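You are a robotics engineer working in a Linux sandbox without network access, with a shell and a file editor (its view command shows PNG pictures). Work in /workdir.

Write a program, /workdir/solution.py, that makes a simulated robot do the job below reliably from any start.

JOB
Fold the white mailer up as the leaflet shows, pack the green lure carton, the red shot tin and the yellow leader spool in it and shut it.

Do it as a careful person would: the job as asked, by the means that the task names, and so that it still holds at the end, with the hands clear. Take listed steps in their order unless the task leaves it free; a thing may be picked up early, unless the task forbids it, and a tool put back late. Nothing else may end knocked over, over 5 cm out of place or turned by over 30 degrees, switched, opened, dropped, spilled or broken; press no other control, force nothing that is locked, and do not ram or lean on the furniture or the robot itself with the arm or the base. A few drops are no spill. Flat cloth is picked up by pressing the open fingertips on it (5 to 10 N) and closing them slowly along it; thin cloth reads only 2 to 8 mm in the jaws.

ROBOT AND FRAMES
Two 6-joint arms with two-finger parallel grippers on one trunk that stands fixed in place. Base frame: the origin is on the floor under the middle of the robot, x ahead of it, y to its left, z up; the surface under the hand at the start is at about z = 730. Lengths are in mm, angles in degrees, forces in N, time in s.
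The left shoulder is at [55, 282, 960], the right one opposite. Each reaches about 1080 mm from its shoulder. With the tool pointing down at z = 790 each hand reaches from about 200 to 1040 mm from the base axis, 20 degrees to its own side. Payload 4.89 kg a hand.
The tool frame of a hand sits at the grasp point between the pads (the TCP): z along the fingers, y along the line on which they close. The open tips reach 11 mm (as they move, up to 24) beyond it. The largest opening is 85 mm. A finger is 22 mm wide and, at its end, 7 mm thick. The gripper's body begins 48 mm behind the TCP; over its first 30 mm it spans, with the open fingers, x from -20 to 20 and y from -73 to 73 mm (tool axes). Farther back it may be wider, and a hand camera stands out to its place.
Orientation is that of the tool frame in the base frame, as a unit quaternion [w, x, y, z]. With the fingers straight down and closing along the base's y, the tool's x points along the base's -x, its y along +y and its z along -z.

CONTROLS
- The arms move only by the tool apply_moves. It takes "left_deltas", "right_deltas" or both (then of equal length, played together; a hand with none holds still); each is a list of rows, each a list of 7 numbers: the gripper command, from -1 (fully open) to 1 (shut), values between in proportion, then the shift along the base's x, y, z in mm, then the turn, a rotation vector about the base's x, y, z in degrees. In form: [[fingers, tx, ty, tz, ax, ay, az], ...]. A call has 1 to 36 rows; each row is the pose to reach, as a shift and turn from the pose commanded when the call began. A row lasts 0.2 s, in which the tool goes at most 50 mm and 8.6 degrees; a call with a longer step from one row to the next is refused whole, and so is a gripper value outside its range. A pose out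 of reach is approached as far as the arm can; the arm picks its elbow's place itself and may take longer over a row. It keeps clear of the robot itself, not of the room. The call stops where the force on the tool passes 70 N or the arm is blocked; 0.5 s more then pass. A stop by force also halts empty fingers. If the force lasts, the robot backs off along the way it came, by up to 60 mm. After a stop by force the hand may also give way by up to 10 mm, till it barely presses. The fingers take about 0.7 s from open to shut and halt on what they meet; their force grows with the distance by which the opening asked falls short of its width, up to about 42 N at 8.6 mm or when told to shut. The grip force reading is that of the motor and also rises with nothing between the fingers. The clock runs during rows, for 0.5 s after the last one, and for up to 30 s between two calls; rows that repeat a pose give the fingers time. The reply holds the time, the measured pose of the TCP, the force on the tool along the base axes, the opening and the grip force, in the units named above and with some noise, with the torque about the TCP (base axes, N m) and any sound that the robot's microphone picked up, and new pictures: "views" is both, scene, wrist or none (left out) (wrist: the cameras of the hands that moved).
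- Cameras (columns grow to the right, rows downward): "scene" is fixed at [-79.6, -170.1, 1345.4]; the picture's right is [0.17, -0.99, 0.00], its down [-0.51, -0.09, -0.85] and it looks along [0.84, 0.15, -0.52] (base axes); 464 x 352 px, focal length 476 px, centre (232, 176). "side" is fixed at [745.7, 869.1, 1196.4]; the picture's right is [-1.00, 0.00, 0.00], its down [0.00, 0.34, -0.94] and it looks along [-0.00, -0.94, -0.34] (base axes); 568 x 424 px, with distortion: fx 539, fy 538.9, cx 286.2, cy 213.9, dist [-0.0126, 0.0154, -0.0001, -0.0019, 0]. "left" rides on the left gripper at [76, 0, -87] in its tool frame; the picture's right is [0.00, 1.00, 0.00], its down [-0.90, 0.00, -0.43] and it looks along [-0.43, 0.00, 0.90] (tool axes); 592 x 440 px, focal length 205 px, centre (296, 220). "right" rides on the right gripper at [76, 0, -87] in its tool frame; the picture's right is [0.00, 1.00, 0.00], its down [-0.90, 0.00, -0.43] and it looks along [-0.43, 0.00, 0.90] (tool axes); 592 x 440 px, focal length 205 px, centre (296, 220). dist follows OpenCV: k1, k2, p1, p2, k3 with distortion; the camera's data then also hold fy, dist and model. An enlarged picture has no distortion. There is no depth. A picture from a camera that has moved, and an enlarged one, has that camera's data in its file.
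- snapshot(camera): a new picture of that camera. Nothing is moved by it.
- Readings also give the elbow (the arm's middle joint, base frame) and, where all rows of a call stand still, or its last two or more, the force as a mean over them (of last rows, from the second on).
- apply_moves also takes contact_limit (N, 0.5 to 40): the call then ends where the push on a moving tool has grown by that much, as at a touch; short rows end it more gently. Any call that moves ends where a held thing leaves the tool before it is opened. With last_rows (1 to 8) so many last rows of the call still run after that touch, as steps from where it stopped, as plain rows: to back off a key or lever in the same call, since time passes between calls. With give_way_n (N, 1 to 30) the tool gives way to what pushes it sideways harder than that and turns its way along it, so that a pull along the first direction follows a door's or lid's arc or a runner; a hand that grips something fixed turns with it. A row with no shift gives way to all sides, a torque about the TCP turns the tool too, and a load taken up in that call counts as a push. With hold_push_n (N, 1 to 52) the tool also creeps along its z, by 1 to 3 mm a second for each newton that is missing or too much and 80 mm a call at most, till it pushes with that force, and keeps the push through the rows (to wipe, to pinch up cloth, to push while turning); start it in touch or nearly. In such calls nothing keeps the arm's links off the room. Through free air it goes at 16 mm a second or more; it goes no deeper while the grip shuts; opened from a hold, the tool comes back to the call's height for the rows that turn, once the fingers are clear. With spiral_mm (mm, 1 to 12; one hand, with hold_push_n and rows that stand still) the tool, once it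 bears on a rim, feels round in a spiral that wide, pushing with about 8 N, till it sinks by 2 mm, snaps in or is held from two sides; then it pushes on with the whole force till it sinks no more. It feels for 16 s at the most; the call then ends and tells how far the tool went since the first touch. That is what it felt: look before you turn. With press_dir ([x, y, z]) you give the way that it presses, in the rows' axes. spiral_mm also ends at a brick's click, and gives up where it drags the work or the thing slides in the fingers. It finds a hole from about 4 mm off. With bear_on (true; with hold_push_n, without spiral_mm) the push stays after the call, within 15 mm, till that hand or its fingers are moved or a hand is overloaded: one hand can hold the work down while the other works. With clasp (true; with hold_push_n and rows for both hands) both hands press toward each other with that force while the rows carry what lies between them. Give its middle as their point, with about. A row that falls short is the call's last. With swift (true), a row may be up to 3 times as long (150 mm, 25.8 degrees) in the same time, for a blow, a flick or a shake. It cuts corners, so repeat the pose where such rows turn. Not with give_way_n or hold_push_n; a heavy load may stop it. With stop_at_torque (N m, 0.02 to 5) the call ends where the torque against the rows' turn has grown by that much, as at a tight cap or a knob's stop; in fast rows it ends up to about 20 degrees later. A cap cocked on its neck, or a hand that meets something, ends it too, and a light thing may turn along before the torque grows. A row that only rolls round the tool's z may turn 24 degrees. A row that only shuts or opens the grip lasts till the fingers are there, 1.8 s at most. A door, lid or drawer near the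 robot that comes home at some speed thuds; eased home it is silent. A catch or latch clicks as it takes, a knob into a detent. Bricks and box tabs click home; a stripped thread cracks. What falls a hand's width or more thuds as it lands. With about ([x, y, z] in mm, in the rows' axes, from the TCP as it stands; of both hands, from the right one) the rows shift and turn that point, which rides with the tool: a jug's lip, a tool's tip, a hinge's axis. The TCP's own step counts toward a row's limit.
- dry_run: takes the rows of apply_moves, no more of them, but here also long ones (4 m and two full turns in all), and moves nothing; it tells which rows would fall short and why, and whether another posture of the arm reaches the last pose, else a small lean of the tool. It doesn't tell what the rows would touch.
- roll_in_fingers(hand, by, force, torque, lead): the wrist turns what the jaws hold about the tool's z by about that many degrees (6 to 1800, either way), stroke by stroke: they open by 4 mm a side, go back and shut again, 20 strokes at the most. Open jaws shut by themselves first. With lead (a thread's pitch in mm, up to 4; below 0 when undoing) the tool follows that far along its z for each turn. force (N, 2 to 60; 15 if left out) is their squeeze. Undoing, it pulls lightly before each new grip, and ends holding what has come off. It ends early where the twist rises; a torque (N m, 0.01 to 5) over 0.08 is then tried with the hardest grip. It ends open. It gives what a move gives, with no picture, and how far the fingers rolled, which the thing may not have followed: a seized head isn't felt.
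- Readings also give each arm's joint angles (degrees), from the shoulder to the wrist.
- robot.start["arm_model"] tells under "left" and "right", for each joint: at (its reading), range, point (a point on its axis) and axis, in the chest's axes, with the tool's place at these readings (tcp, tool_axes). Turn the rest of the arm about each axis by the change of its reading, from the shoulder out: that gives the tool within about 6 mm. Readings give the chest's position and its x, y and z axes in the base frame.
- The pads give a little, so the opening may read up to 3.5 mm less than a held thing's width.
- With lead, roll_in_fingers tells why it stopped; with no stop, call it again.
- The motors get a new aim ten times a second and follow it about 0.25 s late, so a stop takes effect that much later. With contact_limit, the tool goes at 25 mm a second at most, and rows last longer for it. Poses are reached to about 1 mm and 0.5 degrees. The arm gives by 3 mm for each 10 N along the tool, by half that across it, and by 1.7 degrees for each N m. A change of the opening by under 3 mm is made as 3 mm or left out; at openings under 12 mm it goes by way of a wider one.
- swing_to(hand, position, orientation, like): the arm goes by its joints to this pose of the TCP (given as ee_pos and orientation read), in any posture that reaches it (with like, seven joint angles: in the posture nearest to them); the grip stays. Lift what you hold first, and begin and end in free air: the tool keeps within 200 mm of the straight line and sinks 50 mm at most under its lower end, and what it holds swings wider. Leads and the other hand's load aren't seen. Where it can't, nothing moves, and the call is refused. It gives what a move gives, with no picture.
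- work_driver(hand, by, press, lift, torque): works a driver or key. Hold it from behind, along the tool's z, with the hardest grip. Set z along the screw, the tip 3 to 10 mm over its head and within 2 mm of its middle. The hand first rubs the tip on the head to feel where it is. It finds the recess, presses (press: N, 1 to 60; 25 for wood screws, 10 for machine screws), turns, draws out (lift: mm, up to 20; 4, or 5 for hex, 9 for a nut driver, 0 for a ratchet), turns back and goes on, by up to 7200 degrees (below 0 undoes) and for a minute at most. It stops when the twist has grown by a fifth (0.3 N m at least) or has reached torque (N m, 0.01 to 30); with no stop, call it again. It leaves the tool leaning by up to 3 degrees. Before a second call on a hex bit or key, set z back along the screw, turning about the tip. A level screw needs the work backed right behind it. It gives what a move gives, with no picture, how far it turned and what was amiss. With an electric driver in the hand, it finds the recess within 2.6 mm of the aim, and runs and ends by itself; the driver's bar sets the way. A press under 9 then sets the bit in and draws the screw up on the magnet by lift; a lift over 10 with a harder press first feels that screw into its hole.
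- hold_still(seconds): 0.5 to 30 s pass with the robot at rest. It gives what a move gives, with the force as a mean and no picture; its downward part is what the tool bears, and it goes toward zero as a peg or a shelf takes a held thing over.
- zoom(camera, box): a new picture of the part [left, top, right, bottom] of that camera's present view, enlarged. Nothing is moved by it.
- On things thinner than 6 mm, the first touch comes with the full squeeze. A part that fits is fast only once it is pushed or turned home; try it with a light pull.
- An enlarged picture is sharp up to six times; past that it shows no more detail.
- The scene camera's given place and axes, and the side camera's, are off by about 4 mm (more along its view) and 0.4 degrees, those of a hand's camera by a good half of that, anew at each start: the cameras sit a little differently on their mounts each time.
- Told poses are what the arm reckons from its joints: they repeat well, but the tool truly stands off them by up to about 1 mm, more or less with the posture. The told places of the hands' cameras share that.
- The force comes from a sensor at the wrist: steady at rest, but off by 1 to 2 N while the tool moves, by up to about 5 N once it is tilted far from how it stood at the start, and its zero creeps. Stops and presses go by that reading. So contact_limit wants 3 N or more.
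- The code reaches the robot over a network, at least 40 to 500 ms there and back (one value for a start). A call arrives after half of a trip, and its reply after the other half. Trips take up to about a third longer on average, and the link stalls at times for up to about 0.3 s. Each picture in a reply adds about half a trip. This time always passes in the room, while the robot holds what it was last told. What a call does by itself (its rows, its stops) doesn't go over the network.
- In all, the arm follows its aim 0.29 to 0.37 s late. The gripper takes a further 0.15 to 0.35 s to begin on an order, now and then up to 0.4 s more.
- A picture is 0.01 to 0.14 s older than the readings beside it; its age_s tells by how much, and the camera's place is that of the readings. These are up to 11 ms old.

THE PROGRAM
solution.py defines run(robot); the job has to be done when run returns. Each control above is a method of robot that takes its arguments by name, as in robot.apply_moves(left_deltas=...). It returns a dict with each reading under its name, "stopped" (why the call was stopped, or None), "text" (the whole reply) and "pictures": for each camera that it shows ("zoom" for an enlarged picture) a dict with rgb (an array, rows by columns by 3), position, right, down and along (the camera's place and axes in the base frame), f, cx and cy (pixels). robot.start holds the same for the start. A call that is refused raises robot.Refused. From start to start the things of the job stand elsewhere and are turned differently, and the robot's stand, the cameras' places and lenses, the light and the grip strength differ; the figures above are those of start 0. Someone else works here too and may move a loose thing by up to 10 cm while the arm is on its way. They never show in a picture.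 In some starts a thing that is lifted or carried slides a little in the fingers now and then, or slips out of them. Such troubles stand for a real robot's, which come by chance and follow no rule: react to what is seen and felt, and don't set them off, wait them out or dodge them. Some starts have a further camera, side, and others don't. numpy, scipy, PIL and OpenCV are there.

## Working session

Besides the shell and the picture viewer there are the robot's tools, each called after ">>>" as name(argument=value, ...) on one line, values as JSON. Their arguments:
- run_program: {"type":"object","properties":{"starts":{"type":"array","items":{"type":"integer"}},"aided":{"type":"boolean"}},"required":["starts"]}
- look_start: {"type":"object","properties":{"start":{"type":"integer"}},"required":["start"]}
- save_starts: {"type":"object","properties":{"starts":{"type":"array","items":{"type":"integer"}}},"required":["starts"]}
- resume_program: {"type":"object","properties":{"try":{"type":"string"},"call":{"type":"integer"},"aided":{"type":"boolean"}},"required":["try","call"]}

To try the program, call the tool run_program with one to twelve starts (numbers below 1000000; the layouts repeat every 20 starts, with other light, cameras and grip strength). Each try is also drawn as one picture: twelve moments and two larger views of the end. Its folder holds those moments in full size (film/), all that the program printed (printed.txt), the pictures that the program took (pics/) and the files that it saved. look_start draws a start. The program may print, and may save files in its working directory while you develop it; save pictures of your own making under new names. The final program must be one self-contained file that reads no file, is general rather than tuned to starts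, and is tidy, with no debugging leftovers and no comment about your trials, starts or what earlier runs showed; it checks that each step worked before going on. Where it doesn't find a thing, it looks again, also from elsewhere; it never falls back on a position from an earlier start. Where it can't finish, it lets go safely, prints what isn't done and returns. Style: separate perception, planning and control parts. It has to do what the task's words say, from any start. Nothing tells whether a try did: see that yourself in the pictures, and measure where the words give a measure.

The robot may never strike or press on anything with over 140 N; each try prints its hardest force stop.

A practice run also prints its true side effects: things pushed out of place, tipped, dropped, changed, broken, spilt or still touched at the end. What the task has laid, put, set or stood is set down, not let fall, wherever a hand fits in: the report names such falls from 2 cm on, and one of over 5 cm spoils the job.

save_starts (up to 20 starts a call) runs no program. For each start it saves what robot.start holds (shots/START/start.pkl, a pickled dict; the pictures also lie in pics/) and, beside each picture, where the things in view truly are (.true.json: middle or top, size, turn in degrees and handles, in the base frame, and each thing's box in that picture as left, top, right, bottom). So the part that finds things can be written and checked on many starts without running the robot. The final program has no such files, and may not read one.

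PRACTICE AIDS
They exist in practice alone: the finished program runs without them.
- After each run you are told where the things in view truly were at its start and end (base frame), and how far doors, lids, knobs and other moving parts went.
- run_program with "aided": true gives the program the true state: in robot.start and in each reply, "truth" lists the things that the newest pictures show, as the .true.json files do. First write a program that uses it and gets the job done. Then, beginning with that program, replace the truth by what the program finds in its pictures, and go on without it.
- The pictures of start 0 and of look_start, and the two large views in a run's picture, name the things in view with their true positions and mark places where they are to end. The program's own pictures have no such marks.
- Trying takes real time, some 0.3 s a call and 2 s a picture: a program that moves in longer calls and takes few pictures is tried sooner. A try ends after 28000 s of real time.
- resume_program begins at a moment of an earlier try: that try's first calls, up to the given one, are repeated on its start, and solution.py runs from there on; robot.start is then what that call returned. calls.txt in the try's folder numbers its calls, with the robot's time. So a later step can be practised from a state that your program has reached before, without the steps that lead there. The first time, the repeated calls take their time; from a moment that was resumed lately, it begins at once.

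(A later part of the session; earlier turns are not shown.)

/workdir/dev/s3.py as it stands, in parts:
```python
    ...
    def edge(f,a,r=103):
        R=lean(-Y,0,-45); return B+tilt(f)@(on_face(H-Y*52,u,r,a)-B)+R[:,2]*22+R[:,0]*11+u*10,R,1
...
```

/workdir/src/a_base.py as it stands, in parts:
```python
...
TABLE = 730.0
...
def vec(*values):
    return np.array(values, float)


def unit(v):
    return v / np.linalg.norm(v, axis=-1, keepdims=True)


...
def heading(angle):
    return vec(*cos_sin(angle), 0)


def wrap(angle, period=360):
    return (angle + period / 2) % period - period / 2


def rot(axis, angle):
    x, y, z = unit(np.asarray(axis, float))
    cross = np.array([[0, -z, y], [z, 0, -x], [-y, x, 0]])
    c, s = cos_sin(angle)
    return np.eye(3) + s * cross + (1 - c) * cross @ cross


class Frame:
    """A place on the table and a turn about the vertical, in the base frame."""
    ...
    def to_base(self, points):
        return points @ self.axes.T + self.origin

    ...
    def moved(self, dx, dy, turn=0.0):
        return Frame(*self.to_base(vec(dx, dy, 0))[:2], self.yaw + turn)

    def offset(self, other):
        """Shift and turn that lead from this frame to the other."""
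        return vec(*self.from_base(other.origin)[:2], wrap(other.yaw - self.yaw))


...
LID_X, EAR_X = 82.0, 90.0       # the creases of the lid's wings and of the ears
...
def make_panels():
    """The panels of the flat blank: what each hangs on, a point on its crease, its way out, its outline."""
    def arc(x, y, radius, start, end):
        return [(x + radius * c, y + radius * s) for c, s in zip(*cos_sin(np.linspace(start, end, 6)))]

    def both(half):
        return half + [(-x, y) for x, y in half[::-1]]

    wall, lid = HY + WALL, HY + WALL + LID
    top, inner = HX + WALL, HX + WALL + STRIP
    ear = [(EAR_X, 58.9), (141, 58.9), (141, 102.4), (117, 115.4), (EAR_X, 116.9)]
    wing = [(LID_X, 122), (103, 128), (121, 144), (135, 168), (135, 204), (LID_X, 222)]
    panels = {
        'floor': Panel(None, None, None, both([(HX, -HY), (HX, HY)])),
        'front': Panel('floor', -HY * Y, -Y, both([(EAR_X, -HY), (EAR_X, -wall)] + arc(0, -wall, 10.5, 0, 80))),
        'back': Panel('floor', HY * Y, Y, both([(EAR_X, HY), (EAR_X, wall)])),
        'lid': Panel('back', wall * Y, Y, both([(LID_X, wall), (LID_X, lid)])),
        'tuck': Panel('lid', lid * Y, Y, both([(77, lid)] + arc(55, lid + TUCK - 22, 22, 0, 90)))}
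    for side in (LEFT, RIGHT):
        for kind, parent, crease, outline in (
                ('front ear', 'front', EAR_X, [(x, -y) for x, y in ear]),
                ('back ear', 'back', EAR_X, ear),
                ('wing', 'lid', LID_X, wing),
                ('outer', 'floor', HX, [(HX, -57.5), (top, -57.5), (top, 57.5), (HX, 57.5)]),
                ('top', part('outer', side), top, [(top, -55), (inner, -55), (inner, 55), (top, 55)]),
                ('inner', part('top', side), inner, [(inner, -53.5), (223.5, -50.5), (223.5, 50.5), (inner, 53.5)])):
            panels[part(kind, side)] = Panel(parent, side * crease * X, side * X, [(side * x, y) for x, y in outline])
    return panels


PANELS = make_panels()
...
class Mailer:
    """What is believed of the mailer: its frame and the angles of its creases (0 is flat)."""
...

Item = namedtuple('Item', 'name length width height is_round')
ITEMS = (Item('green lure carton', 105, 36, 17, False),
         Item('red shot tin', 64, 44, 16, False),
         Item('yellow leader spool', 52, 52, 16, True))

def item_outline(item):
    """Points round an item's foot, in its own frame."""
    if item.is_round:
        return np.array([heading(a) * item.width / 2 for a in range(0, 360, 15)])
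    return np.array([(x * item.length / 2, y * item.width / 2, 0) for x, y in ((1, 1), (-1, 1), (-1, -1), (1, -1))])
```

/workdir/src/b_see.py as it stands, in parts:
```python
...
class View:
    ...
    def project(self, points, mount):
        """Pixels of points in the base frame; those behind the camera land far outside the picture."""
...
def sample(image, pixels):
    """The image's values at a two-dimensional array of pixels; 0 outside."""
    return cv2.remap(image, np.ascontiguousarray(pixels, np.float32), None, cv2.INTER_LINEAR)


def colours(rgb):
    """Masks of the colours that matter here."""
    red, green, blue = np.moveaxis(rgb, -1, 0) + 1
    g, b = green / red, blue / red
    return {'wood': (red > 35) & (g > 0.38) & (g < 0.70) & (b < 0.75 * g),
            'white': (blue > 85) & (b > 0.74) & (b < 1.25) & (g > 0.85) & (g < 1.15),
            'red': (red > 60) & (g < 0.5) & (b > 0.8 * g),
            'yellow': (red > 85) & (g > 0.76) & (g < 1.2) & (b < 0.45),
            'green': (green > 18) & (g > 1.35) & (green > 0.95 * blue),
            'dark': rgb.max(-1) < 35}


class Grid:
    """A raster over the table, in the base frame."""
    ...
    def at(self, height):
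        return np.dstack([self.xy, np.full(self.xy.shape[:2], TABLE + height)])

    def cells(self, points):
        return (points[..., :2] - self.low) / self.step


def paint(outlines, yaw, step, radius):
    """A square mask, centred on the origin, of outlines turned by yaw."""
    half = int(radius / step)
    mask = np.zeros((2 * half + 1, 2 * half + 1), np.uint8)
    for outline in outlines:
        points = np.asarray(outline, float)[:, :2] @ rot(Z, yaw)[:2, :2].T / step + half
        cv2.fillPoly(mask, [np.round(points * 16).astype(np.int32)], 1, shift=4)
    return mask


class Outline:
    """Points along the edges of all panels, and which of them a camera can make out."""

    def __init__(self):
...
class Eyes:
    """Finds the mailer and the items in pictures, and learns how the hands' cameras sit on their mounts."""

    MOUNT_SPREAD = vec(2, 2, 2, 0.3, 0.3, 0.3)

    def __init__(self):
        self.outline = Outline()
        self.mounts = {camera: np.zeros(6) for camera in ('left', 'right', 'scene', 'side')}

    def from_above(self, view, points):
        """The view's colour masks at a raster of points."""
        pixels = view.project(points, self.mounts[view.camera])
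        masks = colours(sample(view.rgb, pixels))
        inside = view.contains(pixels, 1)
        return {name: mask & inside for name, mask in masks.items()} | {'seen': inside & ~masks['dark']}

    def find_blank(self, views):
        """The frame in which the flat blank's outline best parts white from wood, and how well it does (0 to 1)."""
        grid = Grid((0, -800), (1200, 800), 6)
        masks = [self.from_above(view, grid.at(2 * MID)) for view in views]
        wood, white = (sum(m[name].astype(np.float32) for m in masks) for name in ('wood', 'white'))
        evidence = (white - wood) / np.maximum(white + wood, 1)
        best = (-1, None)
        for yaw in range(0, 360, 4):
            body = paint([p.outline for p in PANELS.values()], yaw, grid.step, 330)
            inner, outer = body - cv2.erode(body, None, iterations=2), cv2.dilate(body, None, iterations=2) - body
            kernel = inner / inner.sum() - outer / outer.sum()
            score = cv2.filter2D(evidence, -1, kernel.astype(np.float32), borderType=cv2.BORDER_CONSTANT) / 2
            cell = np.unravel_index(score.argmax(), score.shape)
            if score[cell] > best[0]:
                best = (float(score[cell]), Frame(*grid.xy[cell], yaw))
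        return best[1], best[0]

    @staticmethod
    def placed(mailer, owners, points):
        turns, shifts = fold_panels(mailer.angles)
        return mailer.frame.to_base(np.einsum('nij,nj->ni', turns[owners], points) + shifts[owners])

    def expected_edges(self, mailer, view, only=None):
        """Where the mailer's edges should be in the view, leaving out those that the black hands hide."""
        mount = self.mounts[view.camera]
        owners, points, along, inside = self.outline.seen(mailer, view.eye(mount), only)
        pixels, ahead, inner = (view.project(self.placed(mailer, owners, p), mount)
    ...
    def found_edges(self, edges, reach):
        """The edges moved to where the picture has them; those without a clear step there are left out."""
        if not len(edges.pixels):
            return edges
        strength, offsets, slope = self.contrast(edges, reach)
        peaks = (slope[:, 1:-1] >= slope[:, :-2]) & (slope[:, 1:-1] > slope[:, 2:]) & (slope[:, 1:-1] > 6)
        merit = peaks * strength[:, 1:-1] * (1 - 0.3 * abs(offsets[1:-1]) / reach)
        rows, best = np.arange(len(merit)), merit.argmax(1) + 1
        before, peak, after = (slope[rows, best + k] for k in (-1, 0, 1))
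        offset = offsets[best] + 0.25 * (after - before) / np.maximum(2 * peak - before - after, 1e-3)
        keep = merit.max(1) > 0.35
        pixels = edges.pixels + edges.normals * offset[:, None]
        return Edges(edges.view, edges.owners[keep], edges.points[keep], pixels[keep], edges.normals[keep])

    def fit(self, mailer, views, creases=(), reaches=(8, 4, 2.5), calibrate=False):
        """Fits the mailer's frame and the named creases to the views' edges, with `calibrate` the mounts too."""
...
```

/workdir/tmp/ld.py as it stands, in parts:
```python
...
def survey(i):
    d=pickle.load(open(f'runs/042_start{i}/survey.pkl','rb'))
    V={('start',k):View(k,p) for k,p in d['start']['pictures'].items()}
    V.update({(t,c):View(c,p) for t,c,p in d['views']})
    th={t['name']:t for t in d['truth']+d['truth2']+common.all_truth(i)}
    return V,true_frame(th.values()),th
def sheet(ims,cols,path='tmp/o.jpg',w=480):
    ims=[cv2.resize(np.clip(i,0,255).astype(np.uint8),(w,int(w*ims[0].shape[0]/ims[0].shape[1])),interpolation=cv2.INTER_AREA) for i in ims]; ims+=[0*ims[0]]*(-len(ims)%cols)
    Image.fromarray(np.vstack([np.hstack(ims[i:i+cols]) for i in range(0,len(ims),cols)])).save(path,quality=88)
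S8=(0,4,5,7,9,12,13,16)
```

View /workdir/tmp/o.jpg

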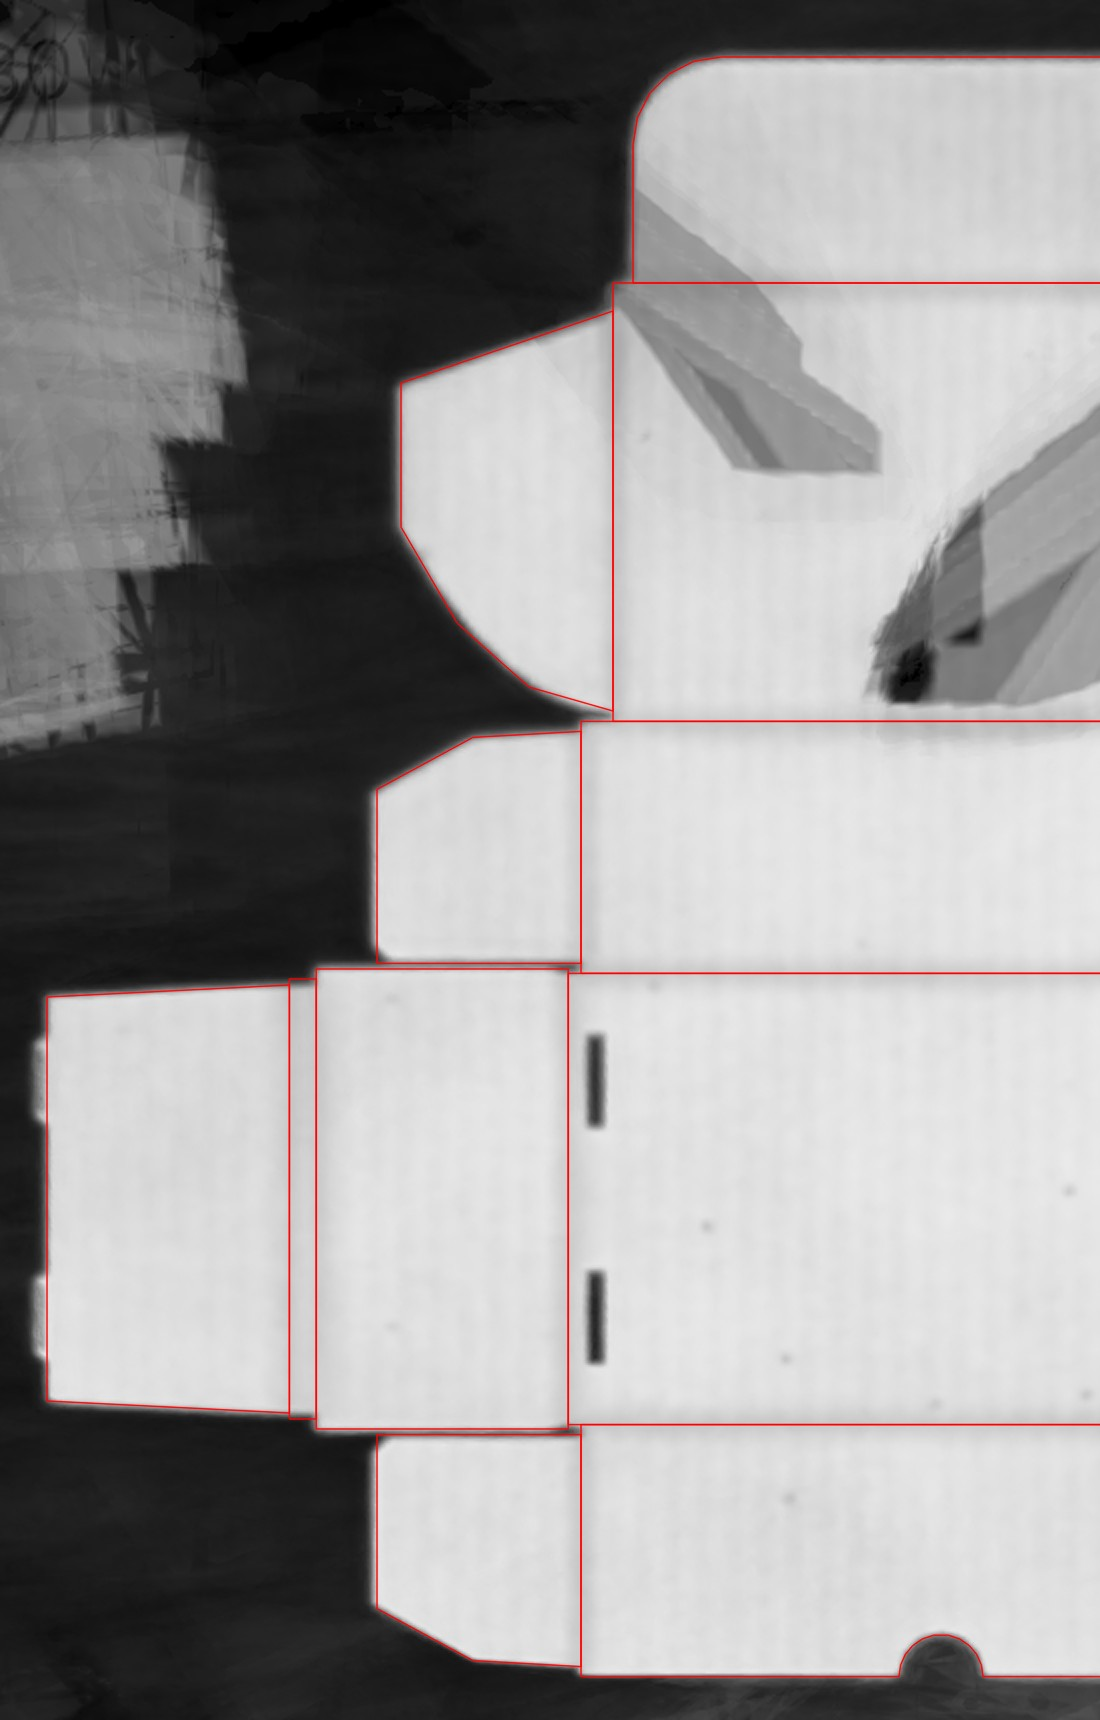

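```bash
cd /workdir && python3 - <<'P'
p='src/a_base.py'; s=open(p).read()
s=s.replace('''    wing = [(LID_X, 122), (103, 128), (121, 144), (135, 168), (135, 204), (LID_X, 222)]
''','''    wing = [(LID_X, 122), (103, 128.3), (121, 144), (135, 168), (135, 204), (LID_X, 221.6)]
    tab = [(inner, 53.5), (223.5, 50.5), (223.5, 40), (226.5, 39), (226.5, 20), (223.5, 19)]
''')
s=s.replace("[(inner, -53.5), (223.5, -50.5), (223.5, 50.5), (inner, 53.5)]","tab + [(x, -y) for x, y in tab[::-1]]")
open(p,'w').write(s)
P
cat > tmp/t2.py <<'E'
exec(open('tmp/ld.py').read())
fe=Eyes.found_edges
for bias in (0,0.25,0.5):
    def f(self,e,r):
        o=fe(self,e,r); return o._replace(pixels=o.pixels-bias*o.normals)
    Eyes.found_edges=f; R=[]
    for i in S8:
        V,T,th=survey(i); E=Eyes(); H=[v for k,v in V.items() if k[1] in('left','right') and k[0]!='hover']
        m=E.fit(Mailer(T.moved(3,-3,1)),H,calibrate=True); h=E.fit(m,[V['hover','left']]); h2=E.fit(m,[V['hover','right']])
        res=[]
        for v in H:
            e=E.found_edges(E.expected_edges(m,v),2.5); res+=list(np.sum((e.pixels-v.project(E.placed(m,e.owners,e.points),E.mounts[v.camera]))*e.normals,1))
        R.append(np.r_[T.offset(m.frame),m.frame.offset(h.frame),m.frame.offset(h2.frame),E.mounts['left'][2],E.mounts['right'][2],np.median(res),np.median(np.abs(res))])
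    np.set_printoptions(precision=2); print(bias,np.mean(R,0)); print('  sd',np.std(R,0))
E
python3 tmp/t2.py
```

```text
0 [ 0.35 -0.49  0.02 -0.47 -0.59 -0.11  1.12 -0.49  0.03  1.43 -0.12  0.14  0.35]
  sd [0.75 0.28 0.15 0.64 0.2  0.04 1.08 0.72 0.06 3.47 2.34 0.02 0.03]
0.25 [ 0.41 -0.27  0.01 -0.35 -0.29 -0.05  0.89 -0.32  0.02  1.02 -0.57  0.07  0.27]
  sd [0.71 0.25 0.15 0.52 0.25 0.04 0.88 0.65 0.06 3.49 2.34 0.03 0.02]
0.5 [ 0.46 -0.05 -0.   -0.13  0.01  0.02  1.07 -0.12  0.02  0.58 -1.02 -0.03  0.29]
  sd [0.68 0.22 0.15 0.49 0.29 0.05 1.03 0.61 0.04 3.5  2.35 0.02 0.02]
```

```bash
cd /workdir && python3 - <<'P'
p='src/b_see.py'; s=open(p).read()
s=s.replace('''        pixels = edges.pixels + edges.normals * offset[:, None]
''','''        pixels = edges.pixels + edges.normals * (offset[:, None] - self.BLOOM)
''')
s=s.replace('''    MOUNT_SPREAD = vec(2, 2, 2, 0.3, 0.3, 0.3)
''','''    MOUNT_SPREAD = vec(2, 2, 2, 0.3, 0.3, 0.3)
    BLOOM = 0.4                 # pixels by which white spills over its edge
''')
s=s.replace('''    def cells(self, points):
        return (points[..., :2] - self.low) / self.step
''','''    def cells(self, points):
        return (points[..., :2] - self.low) / self.step

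    def filled(self, outlines):
        mask = np.zeros(self.xy.shape[:2], np.uint8)
        for outline in outlines:
            cv2.fillPoly(mask, [np.round(self.cells(outline) * 16).astype(np.int32)], 1, shift=4)
        return mask

    def lookup(self, values, points):
        cells = np.clip(np.round(self.cells(points)).astype(int), 0, np.array(values.shape[::-1]) - 1)
        return values[cells[..., 1], cells[..., 0]]

    def depth(self, mask):
        """Distance from the mask's border in mm: positive inside, negative outside."""
        return self.step * (cv2.distanceTransform(mask, cv2.DIST_L2, 5) - cv2.distanceTransform(1 - mask, cv2.DIST_L2, 5))
''')
s=s.replace('''    half = int(radius / step)
    mask = np.zeros((2 * half + 1, 2 * half + 1), np.uint8)
    for outline in outlines:
        points = np.asarray(outline, float)[:, :2] @ rot(Z, yaw)[:2, :2].T / step + half
        cv2.fillPoly(mask, [np.round(points * 16).astype(np.int32)], 1, shift=4)
    return mask
''','''    half = int(radius / step) * step
    turn = rot(Z, yaw)[:2, :2]
    return Grid((-half, -half), (half + 1, half + 1), step).filled([np.array(o)[:, :2] @ turn.T for o in outlines])


def outline_match(evidence, outlines, yaws, step, radius, band):
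    """The cell and yaw at which the evidence is highest just inside the outlines and lowest just outside; the score."""
    best = (-np.inf, None, None)
    for yaw in yaws:
        body = paint(outlines, yaw, step, radius)
        inner, outer = body - cv2.erode(body, None, iterations=band), cv2.dilate(body, None, iterations=band) - body
        kernel = (inner / inner.sum() - outer / outer.sum()).astype(np.float32)
        score = cv2.filter2D(evidence, -1, kernel, borderType=cv2.BORDER_CONSTANT) / 2
        if score.max() > best[0]:
            best = float(score.max()), np.unravel_index(score.argmax(), score.shape), yaw
    return best
''')
a=s.index("        best = (-1, None)\n        for yaw in range(0, 360, 4)"); b=s.index("    @staticmethod\n    def placed")
s=s[:a]+'''        score, cell, yaw = outline_match(evidence, [p.outline for p in PANELS.values()], range(0, 360, 4), 6, 330, 2)
        return Frame(*grid.xy[cell], yaw), score

    def find_item(self, item, views, table):
        """The frame of an item on the table, or None. Its colour finds it, its outline against the wood places it."""
        best = (0.45, None)
        for view in views:
            spots = self.from_above(view, table.grid.at(item.height))[item.colour] & (table.inside > -10)
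            count, _, stats, middles = cv2.connectedComponentsWithStats(spots.astype(np.uint8))
            for index in sorted(range(1, count), key=lambda i: -stats[i, cv2.CC_STAT_AREA])[:3]:
                if stats[index, cv2.CC_STAT_AREA] * table.grid.step ** 2 > 300:
                    spot = table.grid.low + middles[index] * table.grid.step
                    best = max(best, self.place_item(item, view, spot), key=lambda found: found[0])
        return best[1]

    def place_item(self, item, view, spot):
        """How well the item's outline fits near a spot, and where."""
        grid = Grid(spot - item.length - 10, spot + item.length + 10, 2)
        top, waist = (self.from_above(view, grid.at(item.height * share)) for share in (1, 0.4))
        own = top[item.colour] | top['white'] | top['yellow'] if item.colour == 'green' else top[item.colour]
        bare = top['wood'] | waist['wood']
        evidence = (own & ~bare) - 1.0 * bare - 0.5 * (~own & ~bare & top['seen'])
        yaws = [0] if item.is_round else range(0, 180, 3)
        score, cell, yaw = outline_match(evidence.astype(np.float32), [item_outline(item)], yaws, 2, item.length * 0.7 + 10, 4)
        frame = Frame(*grid.xy[cell], yaw)
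        share = top[item.colour][grid.filled([frame.to_base(item_outline(item))]) > 0].mean()
        return score * (share > (0.15 if item.colour == 'green' else 0.55)), frame

'''+s[b:]
s+='''

class Table:
    """A map of the table's top, made while the blank lies flat in the frame `home`.

    `inside` is the distance from the table's edge, `room` that from the large things that stand on it.
    """

    def __init__(self, eyes, views, home):
        self.home, self.grid = home, Grid(home.origin[:2] - 700, home.origin[:2] + 700, 4)
        grid, blob = self.grid, cv2.getStructuringElement(cv2.MORPH_ELLIPSE, (5, 5))
        masks = [eyes.from_above(view, grid.at(0)) for view in views]
        wood, seen = (sum(m[name].astype(int) for m in masks) for name in ('wood', 'seen'))
        blank = cv2.dilate(grid.filled([home.to_base(np.insert(p.outline, 2, 0, 1)) for p in PANELS.values()]), blob)
        sure = cv2.morphologyEx(((wood >= 2) & (2 * wood > seen)).astype(np.uint8), cv2.MORPH_OPEN, blob)
        labels = cv2.connectedComponents(sure | blank)[1]
        points = grid.xy[(sure > 0) & (labels == grid.lookup(labels, home.origin))]
        corners = cv2.boxPoints(cv2.minAreaRect(points.astype(np.float32))).astype(float)
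        top = grid.filled([corners])
        self.inside = grid.depth(top)
        standing = cv2.morphologyEx(top & (wood == 0) & (1 - blank), cv2.MORPH_OPEN, blob, iterations=2)
        _, labels, stats, _ = cv2.connectedComponentsWithStats(standing)
        large = stats[:, cv2.CC_STAT_AREA] * grid.step ** 2 > 15000
        self.room = -grid.depth(standing & large[labels])
        middles = np.insert((corners + np.roll(corners, 1, 0)) / 2, 2, TABLE, 1)
        self.far_edge = middles[np.argmax(unit(middles - middles.mean(0)) @ home.axes[:, 1])]
        self.far = unit(self.far_edge - middles.mean(0))
'''
open(p,'w').write(s)
p='src/a_base.py'; s=open(p).read()
s=s.replace("'name length width height is_round'","'name colour length width height is_round'").replace("carton', 105","carton', 'green', 105").replace("tin', 64","tin', 'red', 64").replace("spool', 52","spool', 'yellow', 52")
open(p,'w').write(s)
P
cat > tmp/t3.py <<'E'
exec(open('tmp/ld.py').read())
ims=[]
for i in S8:
    V,T,th=survey(i); E=Eyes(); H=[v for k,v in V.items() if k[1] in('left','right') and k[0] in('start','s0','s1')]
    m=E.fit(Mailer(T.moved(3,-3,1)),H,calibrate=True); t=time.time(); tb=Table(E,H+[V['start','scene']],m.frame); t1=time.time()-t
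    g=Grid((-700,-300),(400,400),2); P=m.frame.to_base(g.at(0)-Z*TABLE); v=V['s1','left']
    im=sample(v.rgb,v.project(P,E.mounts['left'])).clip(0,255).astype(np.uint8)
    im[abs(tb.grid.lookup(tb.inside,P))<=4]=(0,255,0); im[abs(tb.grid.lookup(tb.room,P))<=4]=(255,0,255); im[abs((P-tb.far_edge)@tb.far)<1.5]=(0,0,255)
    ims.append(im[::-1]); o=f'{i} {t1:.1f}'
    for vs in ([V['items','left']],[V['start','scene']],[V['s1','left']]):
        for it in ITEMS:
            t=time.time(); f=E.find_item(it,vs,tb); tr=th[it.name]
            o+=' None' if f is None else ' '+str(np.round(np.r_[Frame(*tr['centre'][:2],tr['yaw']).offset(f)[:2],0 if it.is_round else wrap(f.yaw-tr['yaw'],180)]).astype(int))
        o+=' |'
    print(o,round(time.time()-t,2))
sheet(ims,3,w=550)
E
python3 tmp/t3.py
```

```text
0 0.1 [ 1 -2 -2] None [1 0 0] | None [-4  0  7] [1 1 0] | [2 0 1] None [3 4 0] | 0.02
4 0.1 [-1  1  1] None [-1  0  0] | [-4 -3 -2] None None | [ 0 -3  1] None None | 0.02
5 0.1 [-2 -1  0] None [1 2 0] | [-4 -1 -3] None [3 6 0] | [-4 -3  0] [ 3 -2 -3] [0 3 0] | 0.02
7 0.1 [ 0  1 -1] None [0 0 0] | None None [ 3 -1  0] | [-1  2  2] None [0 1 0] | 0.02
9 0.1 [-2  1  0] None [-1  3  0] | [-3 -3  0] None [-4  0  0] | [-3  1  3] None [0 1 0] | 0.02
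12 0.1 [-2  0  1] None [0 4 0] | None None [-2 -3  0] | [-4 -1  1] None [-2  3  0] | 0.02
13 0.1 [-3  4  1] None [ 2 -1  0] | [-6 15  1] None [ -3 -10   0] | [-3  1 -2] None [2 0 0] | 0.02
16 0.1 [ 0  0 -1] None [1 1 0] | [-5 -2  2] None [ 2 -3  0] | [ 1  1 -1] None [1 1 0] | 0.02
```

View /workdir/tmp/o.jpg

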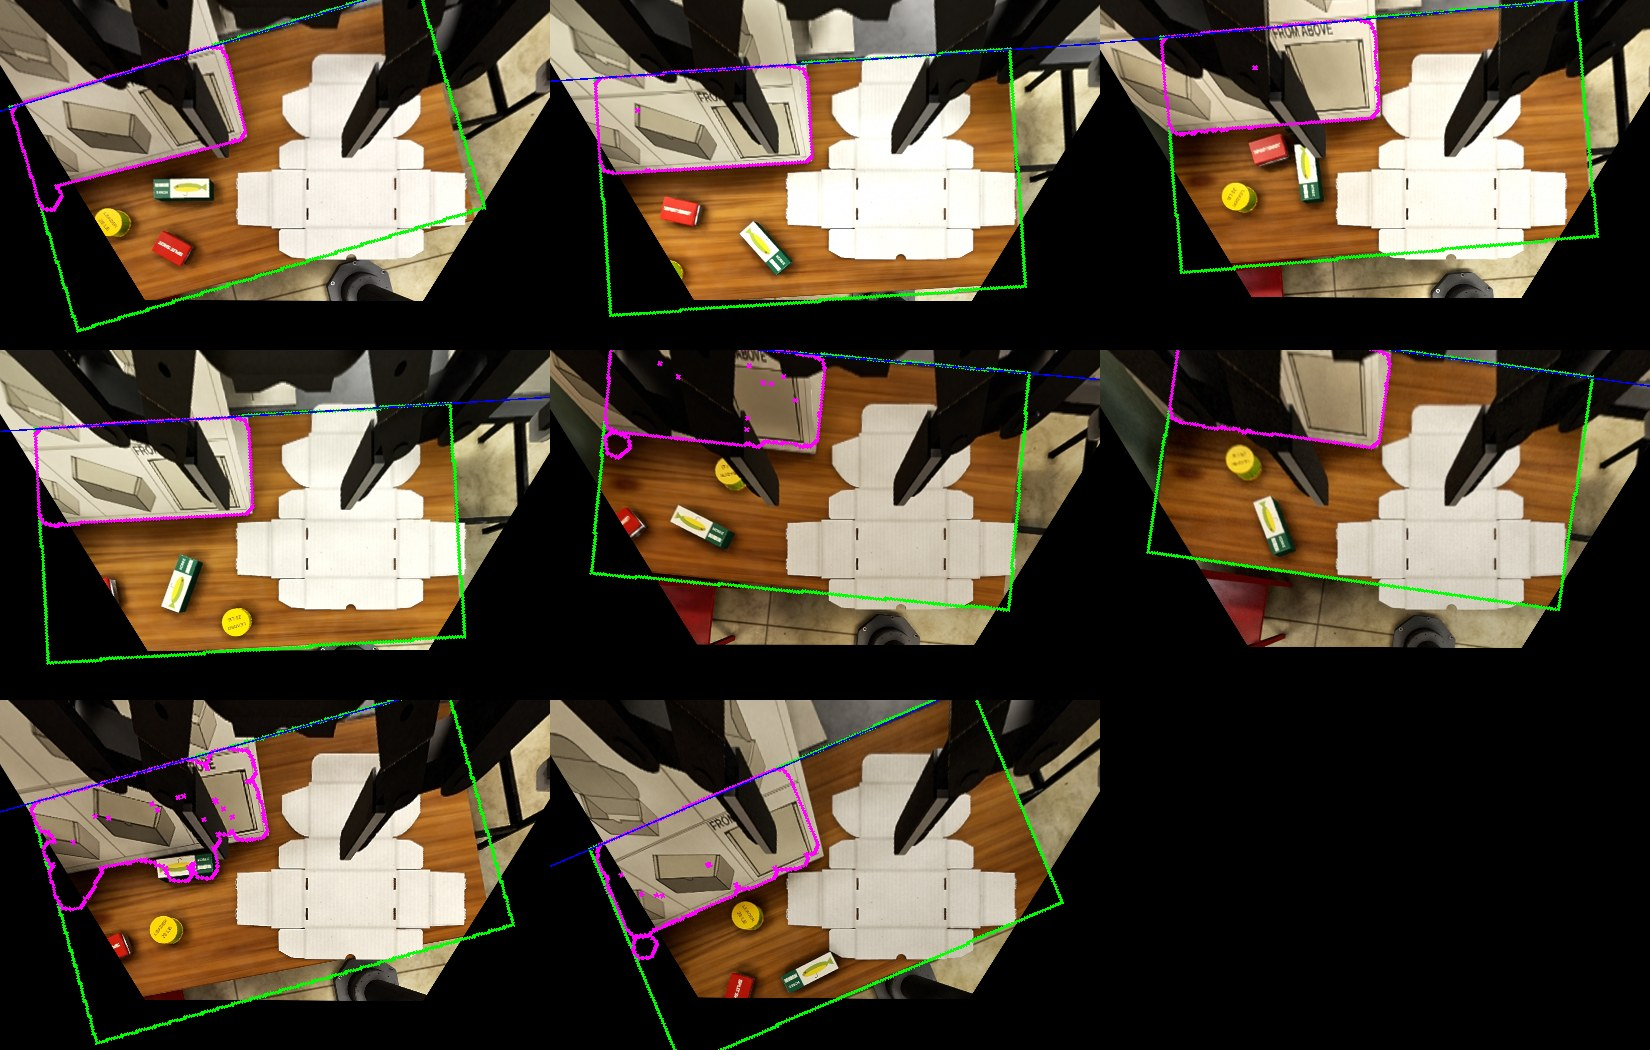

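```bash
cd /workdir && cat > tmp/t4.py <<'E'
exec(open('tmp/ld.py').read())
ims=[]
np.set_printoptions(precision=2)
for i in S8:
    V,T,th=survey(i); E=Eyes(); H=[v for k,v in V.items() if k[1] in('left','right') and k[0] in('start','s0','s1')]
    m=E.fit(Mailer(T.moved(3,-3,1)),H,calibrate=True)
    g=Grid((-700,-300),(400,400),2); P=m.frame.to_base(g.at(0)-Z*TABLE)
    M=[E.from_above(v,P) for v in H+[V['start','scene']]]; w,s=(sum(x[n]*1. for x in M) for n in('wood','seen'))
    if i in(0,13,16): ims.append(np.dstack([w/np.maximum(s,1)*255,w*36,(s==0)*255])[::-1])
    o=f'{i}'
    for k in (('items','left'),('start','scene')):
        v=V[k]; tr=th['red shot tin']; F=Frame(*tr['centre'][:2],tr['yaw'])
        c=sample(v.rgb,v.project(F.to_base(Grid((-27,-18),(27,18),2).at(16)-Z*TABLE),E.mounts[v.camera])).reshape(-1,3)+1
        W=sample(v.rgb,v.project(P[::4,::4],E.mounts[v.camera])).reshape(-1,3)[((w>=0.8*s)&(w>2))[::4,::4].ravel()]+1; W=W[W[:,0]>30]
        o+=f' tin r{np.median(c[:,0]):.0f} g{np.percentile(c[:,1]/c[:,0],(20,70))} b/g{np.percentile(c[:,2]/c[:,1],(20,70))} wood g{np.percentile(W[:,1]/W[:,0],(2,50,98))} b/g{np.percentile(W[:,2]/W[:,1],(50,98))}|'
    print(o)
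    v=V['items','left']; u=v.project(np.array(tr['centre']),E.mounts['left']).astype(int).clip(45,395+152*np.array([1,0]))
    ims.append(None) if 0 else None
    if i in (4,9,13): ims.append(cv2.resize(v.rgb[u[1]-35:u[1]+35,u[0]-45:u[0]+65],(550,350),interpolation=cv2.INTER_NEAREST))
sheet(ims,3,w=550)
E
python3 tmp/t4.py
```

```text
0 tin r214 g[0.16 0.19] b/g[0.56 0.67] wood g[0.49 0.6  0.95] b/g[0.37 0.91]| tin r231 g[0.4  0.47] b/g[0.84 0.87] wood g[0.52 0.6  0.69] b/g[0.37 0.55]|
4 tin r230 g[0.3  0.38] b/g[0.78 0.83] wood g[0.53 0.61 0.89] b/g[0.35 0.8 ]| tin r218 g[0.31 0.36] b/g[0.81 0.84] wood g[0.5  0.61 0.98] b/g[0.36 0.93]|
5 tin r211 g[0.15 0.3 ] b/g[0.48 0.68] wood g[0.49 0.59 0.88] b/g[0.35 0.84]| tin r171 g[0.15 0.24] b/g[0.47 0.73] wood g[0.46 0.59 0.96] b/g[0.36 0.89]|
7 tin r208 g[0.27 0.36] b/g[0.73 0.8 ] wood g[0.5  0.61 0.93] b/g[0.34 0.84]| tin r216 g[0.2  0.29] b/g[0.63 0.76] wood g[0.51 0.62 0.99] b/g[0.36 0.98]|
9 tin r199 g[0.18 0.31] b/g[0.54 0.72] wood g[0.44 0.55 0.87] b/g[0.3  0.81]| tin r191 g[0.17 0.35] b/g[0.46 0.69] wood g[0.43 0.53 0.6 ] b/g[0.27 0.42]|
12 tin r198 g[0.15 0.28] b/g[0.45 0.66] wood g[0.47 0.58 0.89] b/g[0.33 0.82]| tin r201 g[0.28 0.41] b/g[0.64 0.72] wood g[0.5  0.58 0.87] b/g[0.3  0.72]|
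13 tin r183 g[0.17 0.23] b/g[0.58 0.69] wood g[0.47 0.57 0.91] b/g[0.32 0.84]| tin r176 g[0.2  0.49] b/g[0.23 0.68] wood g[0.42 0.54 0.87] b/g[0.31 0.87]|
16 tin r185 g[0.11 0.14] b/g[0.35 0.45] wood g[0.44 0.57 0.92] b/g[0.29 0.84]| tin r205 g[0.25 0.28] b/g[0.7  0.74] wood g[0.44 0.56 0.89] b/g[0.31 0.85]|
```

View /workdir/tmp/o.jpg

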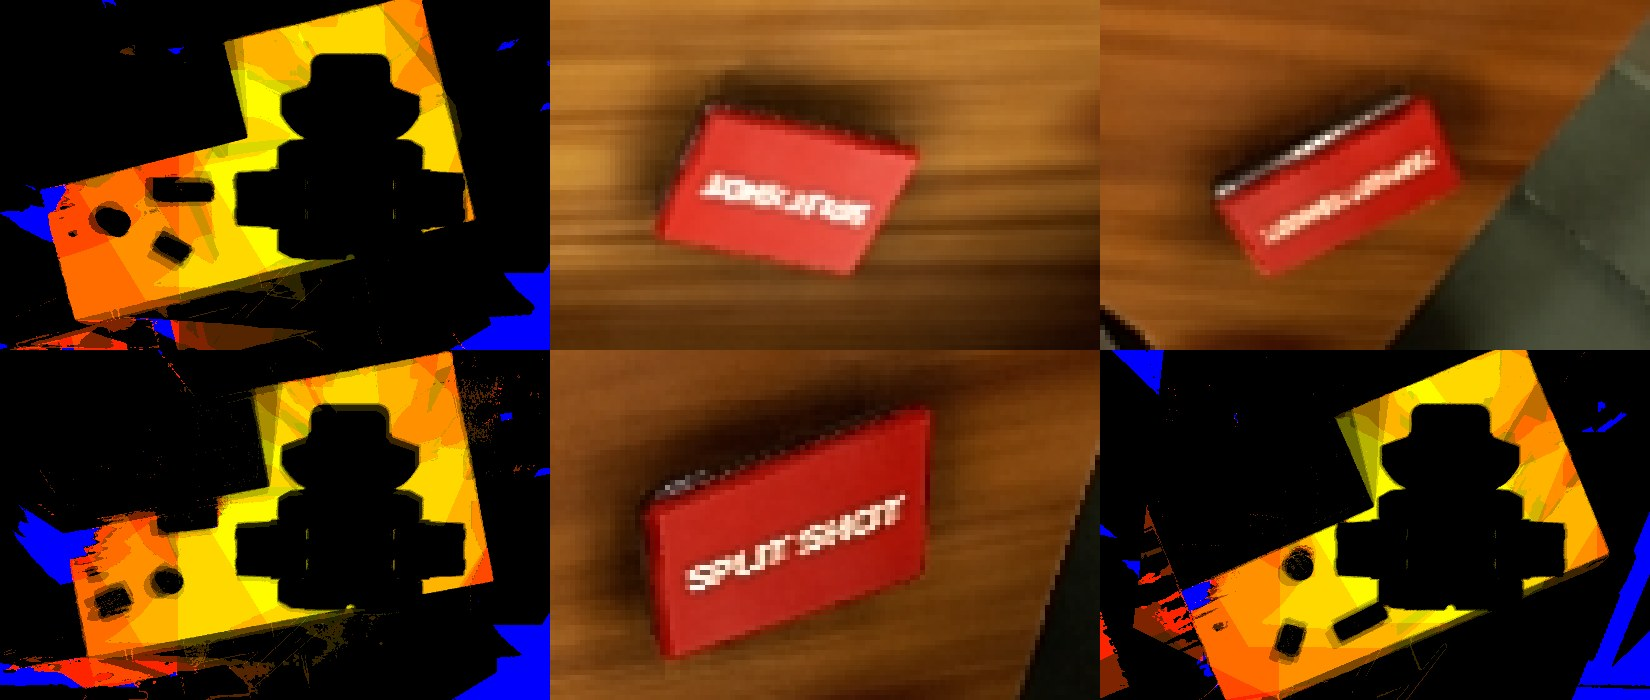

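```bash
cd /workdir && python3 - <<'P'
p='src/b_see.py'; s=open(p).read()
s=s.replace("(g > 0.38) & (g < 0.70) & (b < 0.75 * g)","(g > 0.36) & (g < 0.70) & (g - b > 0.19)").replace("(g < 0.5) & (b > 0.8 * g)","(g < 0.62) & (g - b < 0.17)")
a=s.index('class Table:')
s=s[:a]+'''class Table:
    """A map of the table's top, made while the blank lies flat in the frame `home`.

    `inside` is the distance from the table's edge and `room` that from the leaflet. `far` points to the far edge.
    """

    def __init__(self, eyes, views, home):
        self.home, self.grid = home, Grid(home.origin[:2] - 700, home.origin[:2] + 700, 4)
        grid = self.grid

        def disc(radius):
            return cv2.getStructuringElement(cv2.MORPH_ELLIPSE, (radius // 2 + 1,) * 2)

        masks = [eyes.from_above(view, grid.at(0)) for view in views]
        wood, seen = (sum(m[name].astype(int) for m in masks) for name in ('wood', 'seen'))
        blank = cv2.dilate(grid.filled([home.to_base(np.insert(p.outline, 2, 0, 1)) for p in PANELS.values()]), disc(8))
        bare = (wood >= 2) & (2 * wood > seen)
        labels = cv2.connectedComponents(cv2.morphologyEx(bare | blank, cv2.MORPH_OPEN, disc(16)))[1]
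        points = grid.at(0)[bare & (labels == grid.lookup(labels, home.origin))]
        near = points[np.linalg.norm(points - home.origin, axis=1) < 360]
        yaw = home.yaw + wrap(cv2.minAreaRect(near[:, :2].astype(np.float32))[2] - home.yaw, 90)
        along, self.far = heading(yaw), heading(yaw + 90)
        self.far_edge = np.max(near @ self.far)
        x, y = grid.at(0) @ along, grid.at(0) @ self.far
        self.inside = np.min([x - np.min(points @ along), np.max(near @ along) - x,
                              y - np.min(near @ self.far), self.far_edge - y], 0)
        covered = (self.inside > 0) & (wood < 1 + seen // 4) & (1 - blank)
        core = cv2.morphologyEx(covered, cv2.MORPH_OPEN, disc(56))
        self.room = -grid.depth(cv2.morphologyEx(covered & cv2.dilate(core, disc(24)), cv2.MORPH_OPEN, disc(4)))
'''
s=s.replace("& (table.inside > -10)","& (table.inside > -20)")
open(p,'w').write(s)
P
sed -i 's/(P-tb.far_edge)@tb.far/P@tb.far-tb.far_edge/' tmp/t3.py; python3 tmp/t3.py
```

```text
0 0.1 [ 1 -2 -2] [ 0 -1 -2] [1 0 0] | None [-2  0  7] [1 1 0] | [2 0 1] [-2  0  7] [3 4 0] | 0.02
4 0.1 [-1  1  1] [0 4 1] [-1  0  0] | [-4 -3 -2] [7 4 7] None | [ 0 -3  1] [3 3 1] None | 0.02
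5 0.1 [-2 -1  0] [ 1  0 -3] [1 2 0] | [-4 -1 -3] [ 5 -4 -3] [3 6 0] | [-4 -3  0] [ 3 -1 -3] [0 3 0] | 0.02
7 0.1 [ 0  1 -1] [1 2 1] [0 0 0] | None [-1  2  1] [ 3 -1  0] | [-1  2  2] None [0 1 0] | 0.02
9 0.1 [-2  1  0] [  3   0 -10] [-1  3  0] | [-3 -3  0] [  5  -1 -10] [-4  0  0] | [-3  1  3] None [0 1 0] | 0.02
12 0.1 [-2  0  1] [0 0 0] [0 4 0] | None [-7  2 -9] [-2 -3  0] | [-4 -1  1] None [-2  3  0] | 0.02
13 0.1 [-3  4  1] [-1  0 -2] [ 2 -1  0] | [-7 13  1] [-2 14 -2] [ -3 -10   0] | [-3  1 -2] None [2 0 0] | 0.02
16 0.1 [ 0  0 -1] [0 1 3] [1 1 0] | [-5 -2  2] [ 3 -3  3] [ 2 -3  0] | [ 1  1 -1] None [1 1 0] | 0.02
```

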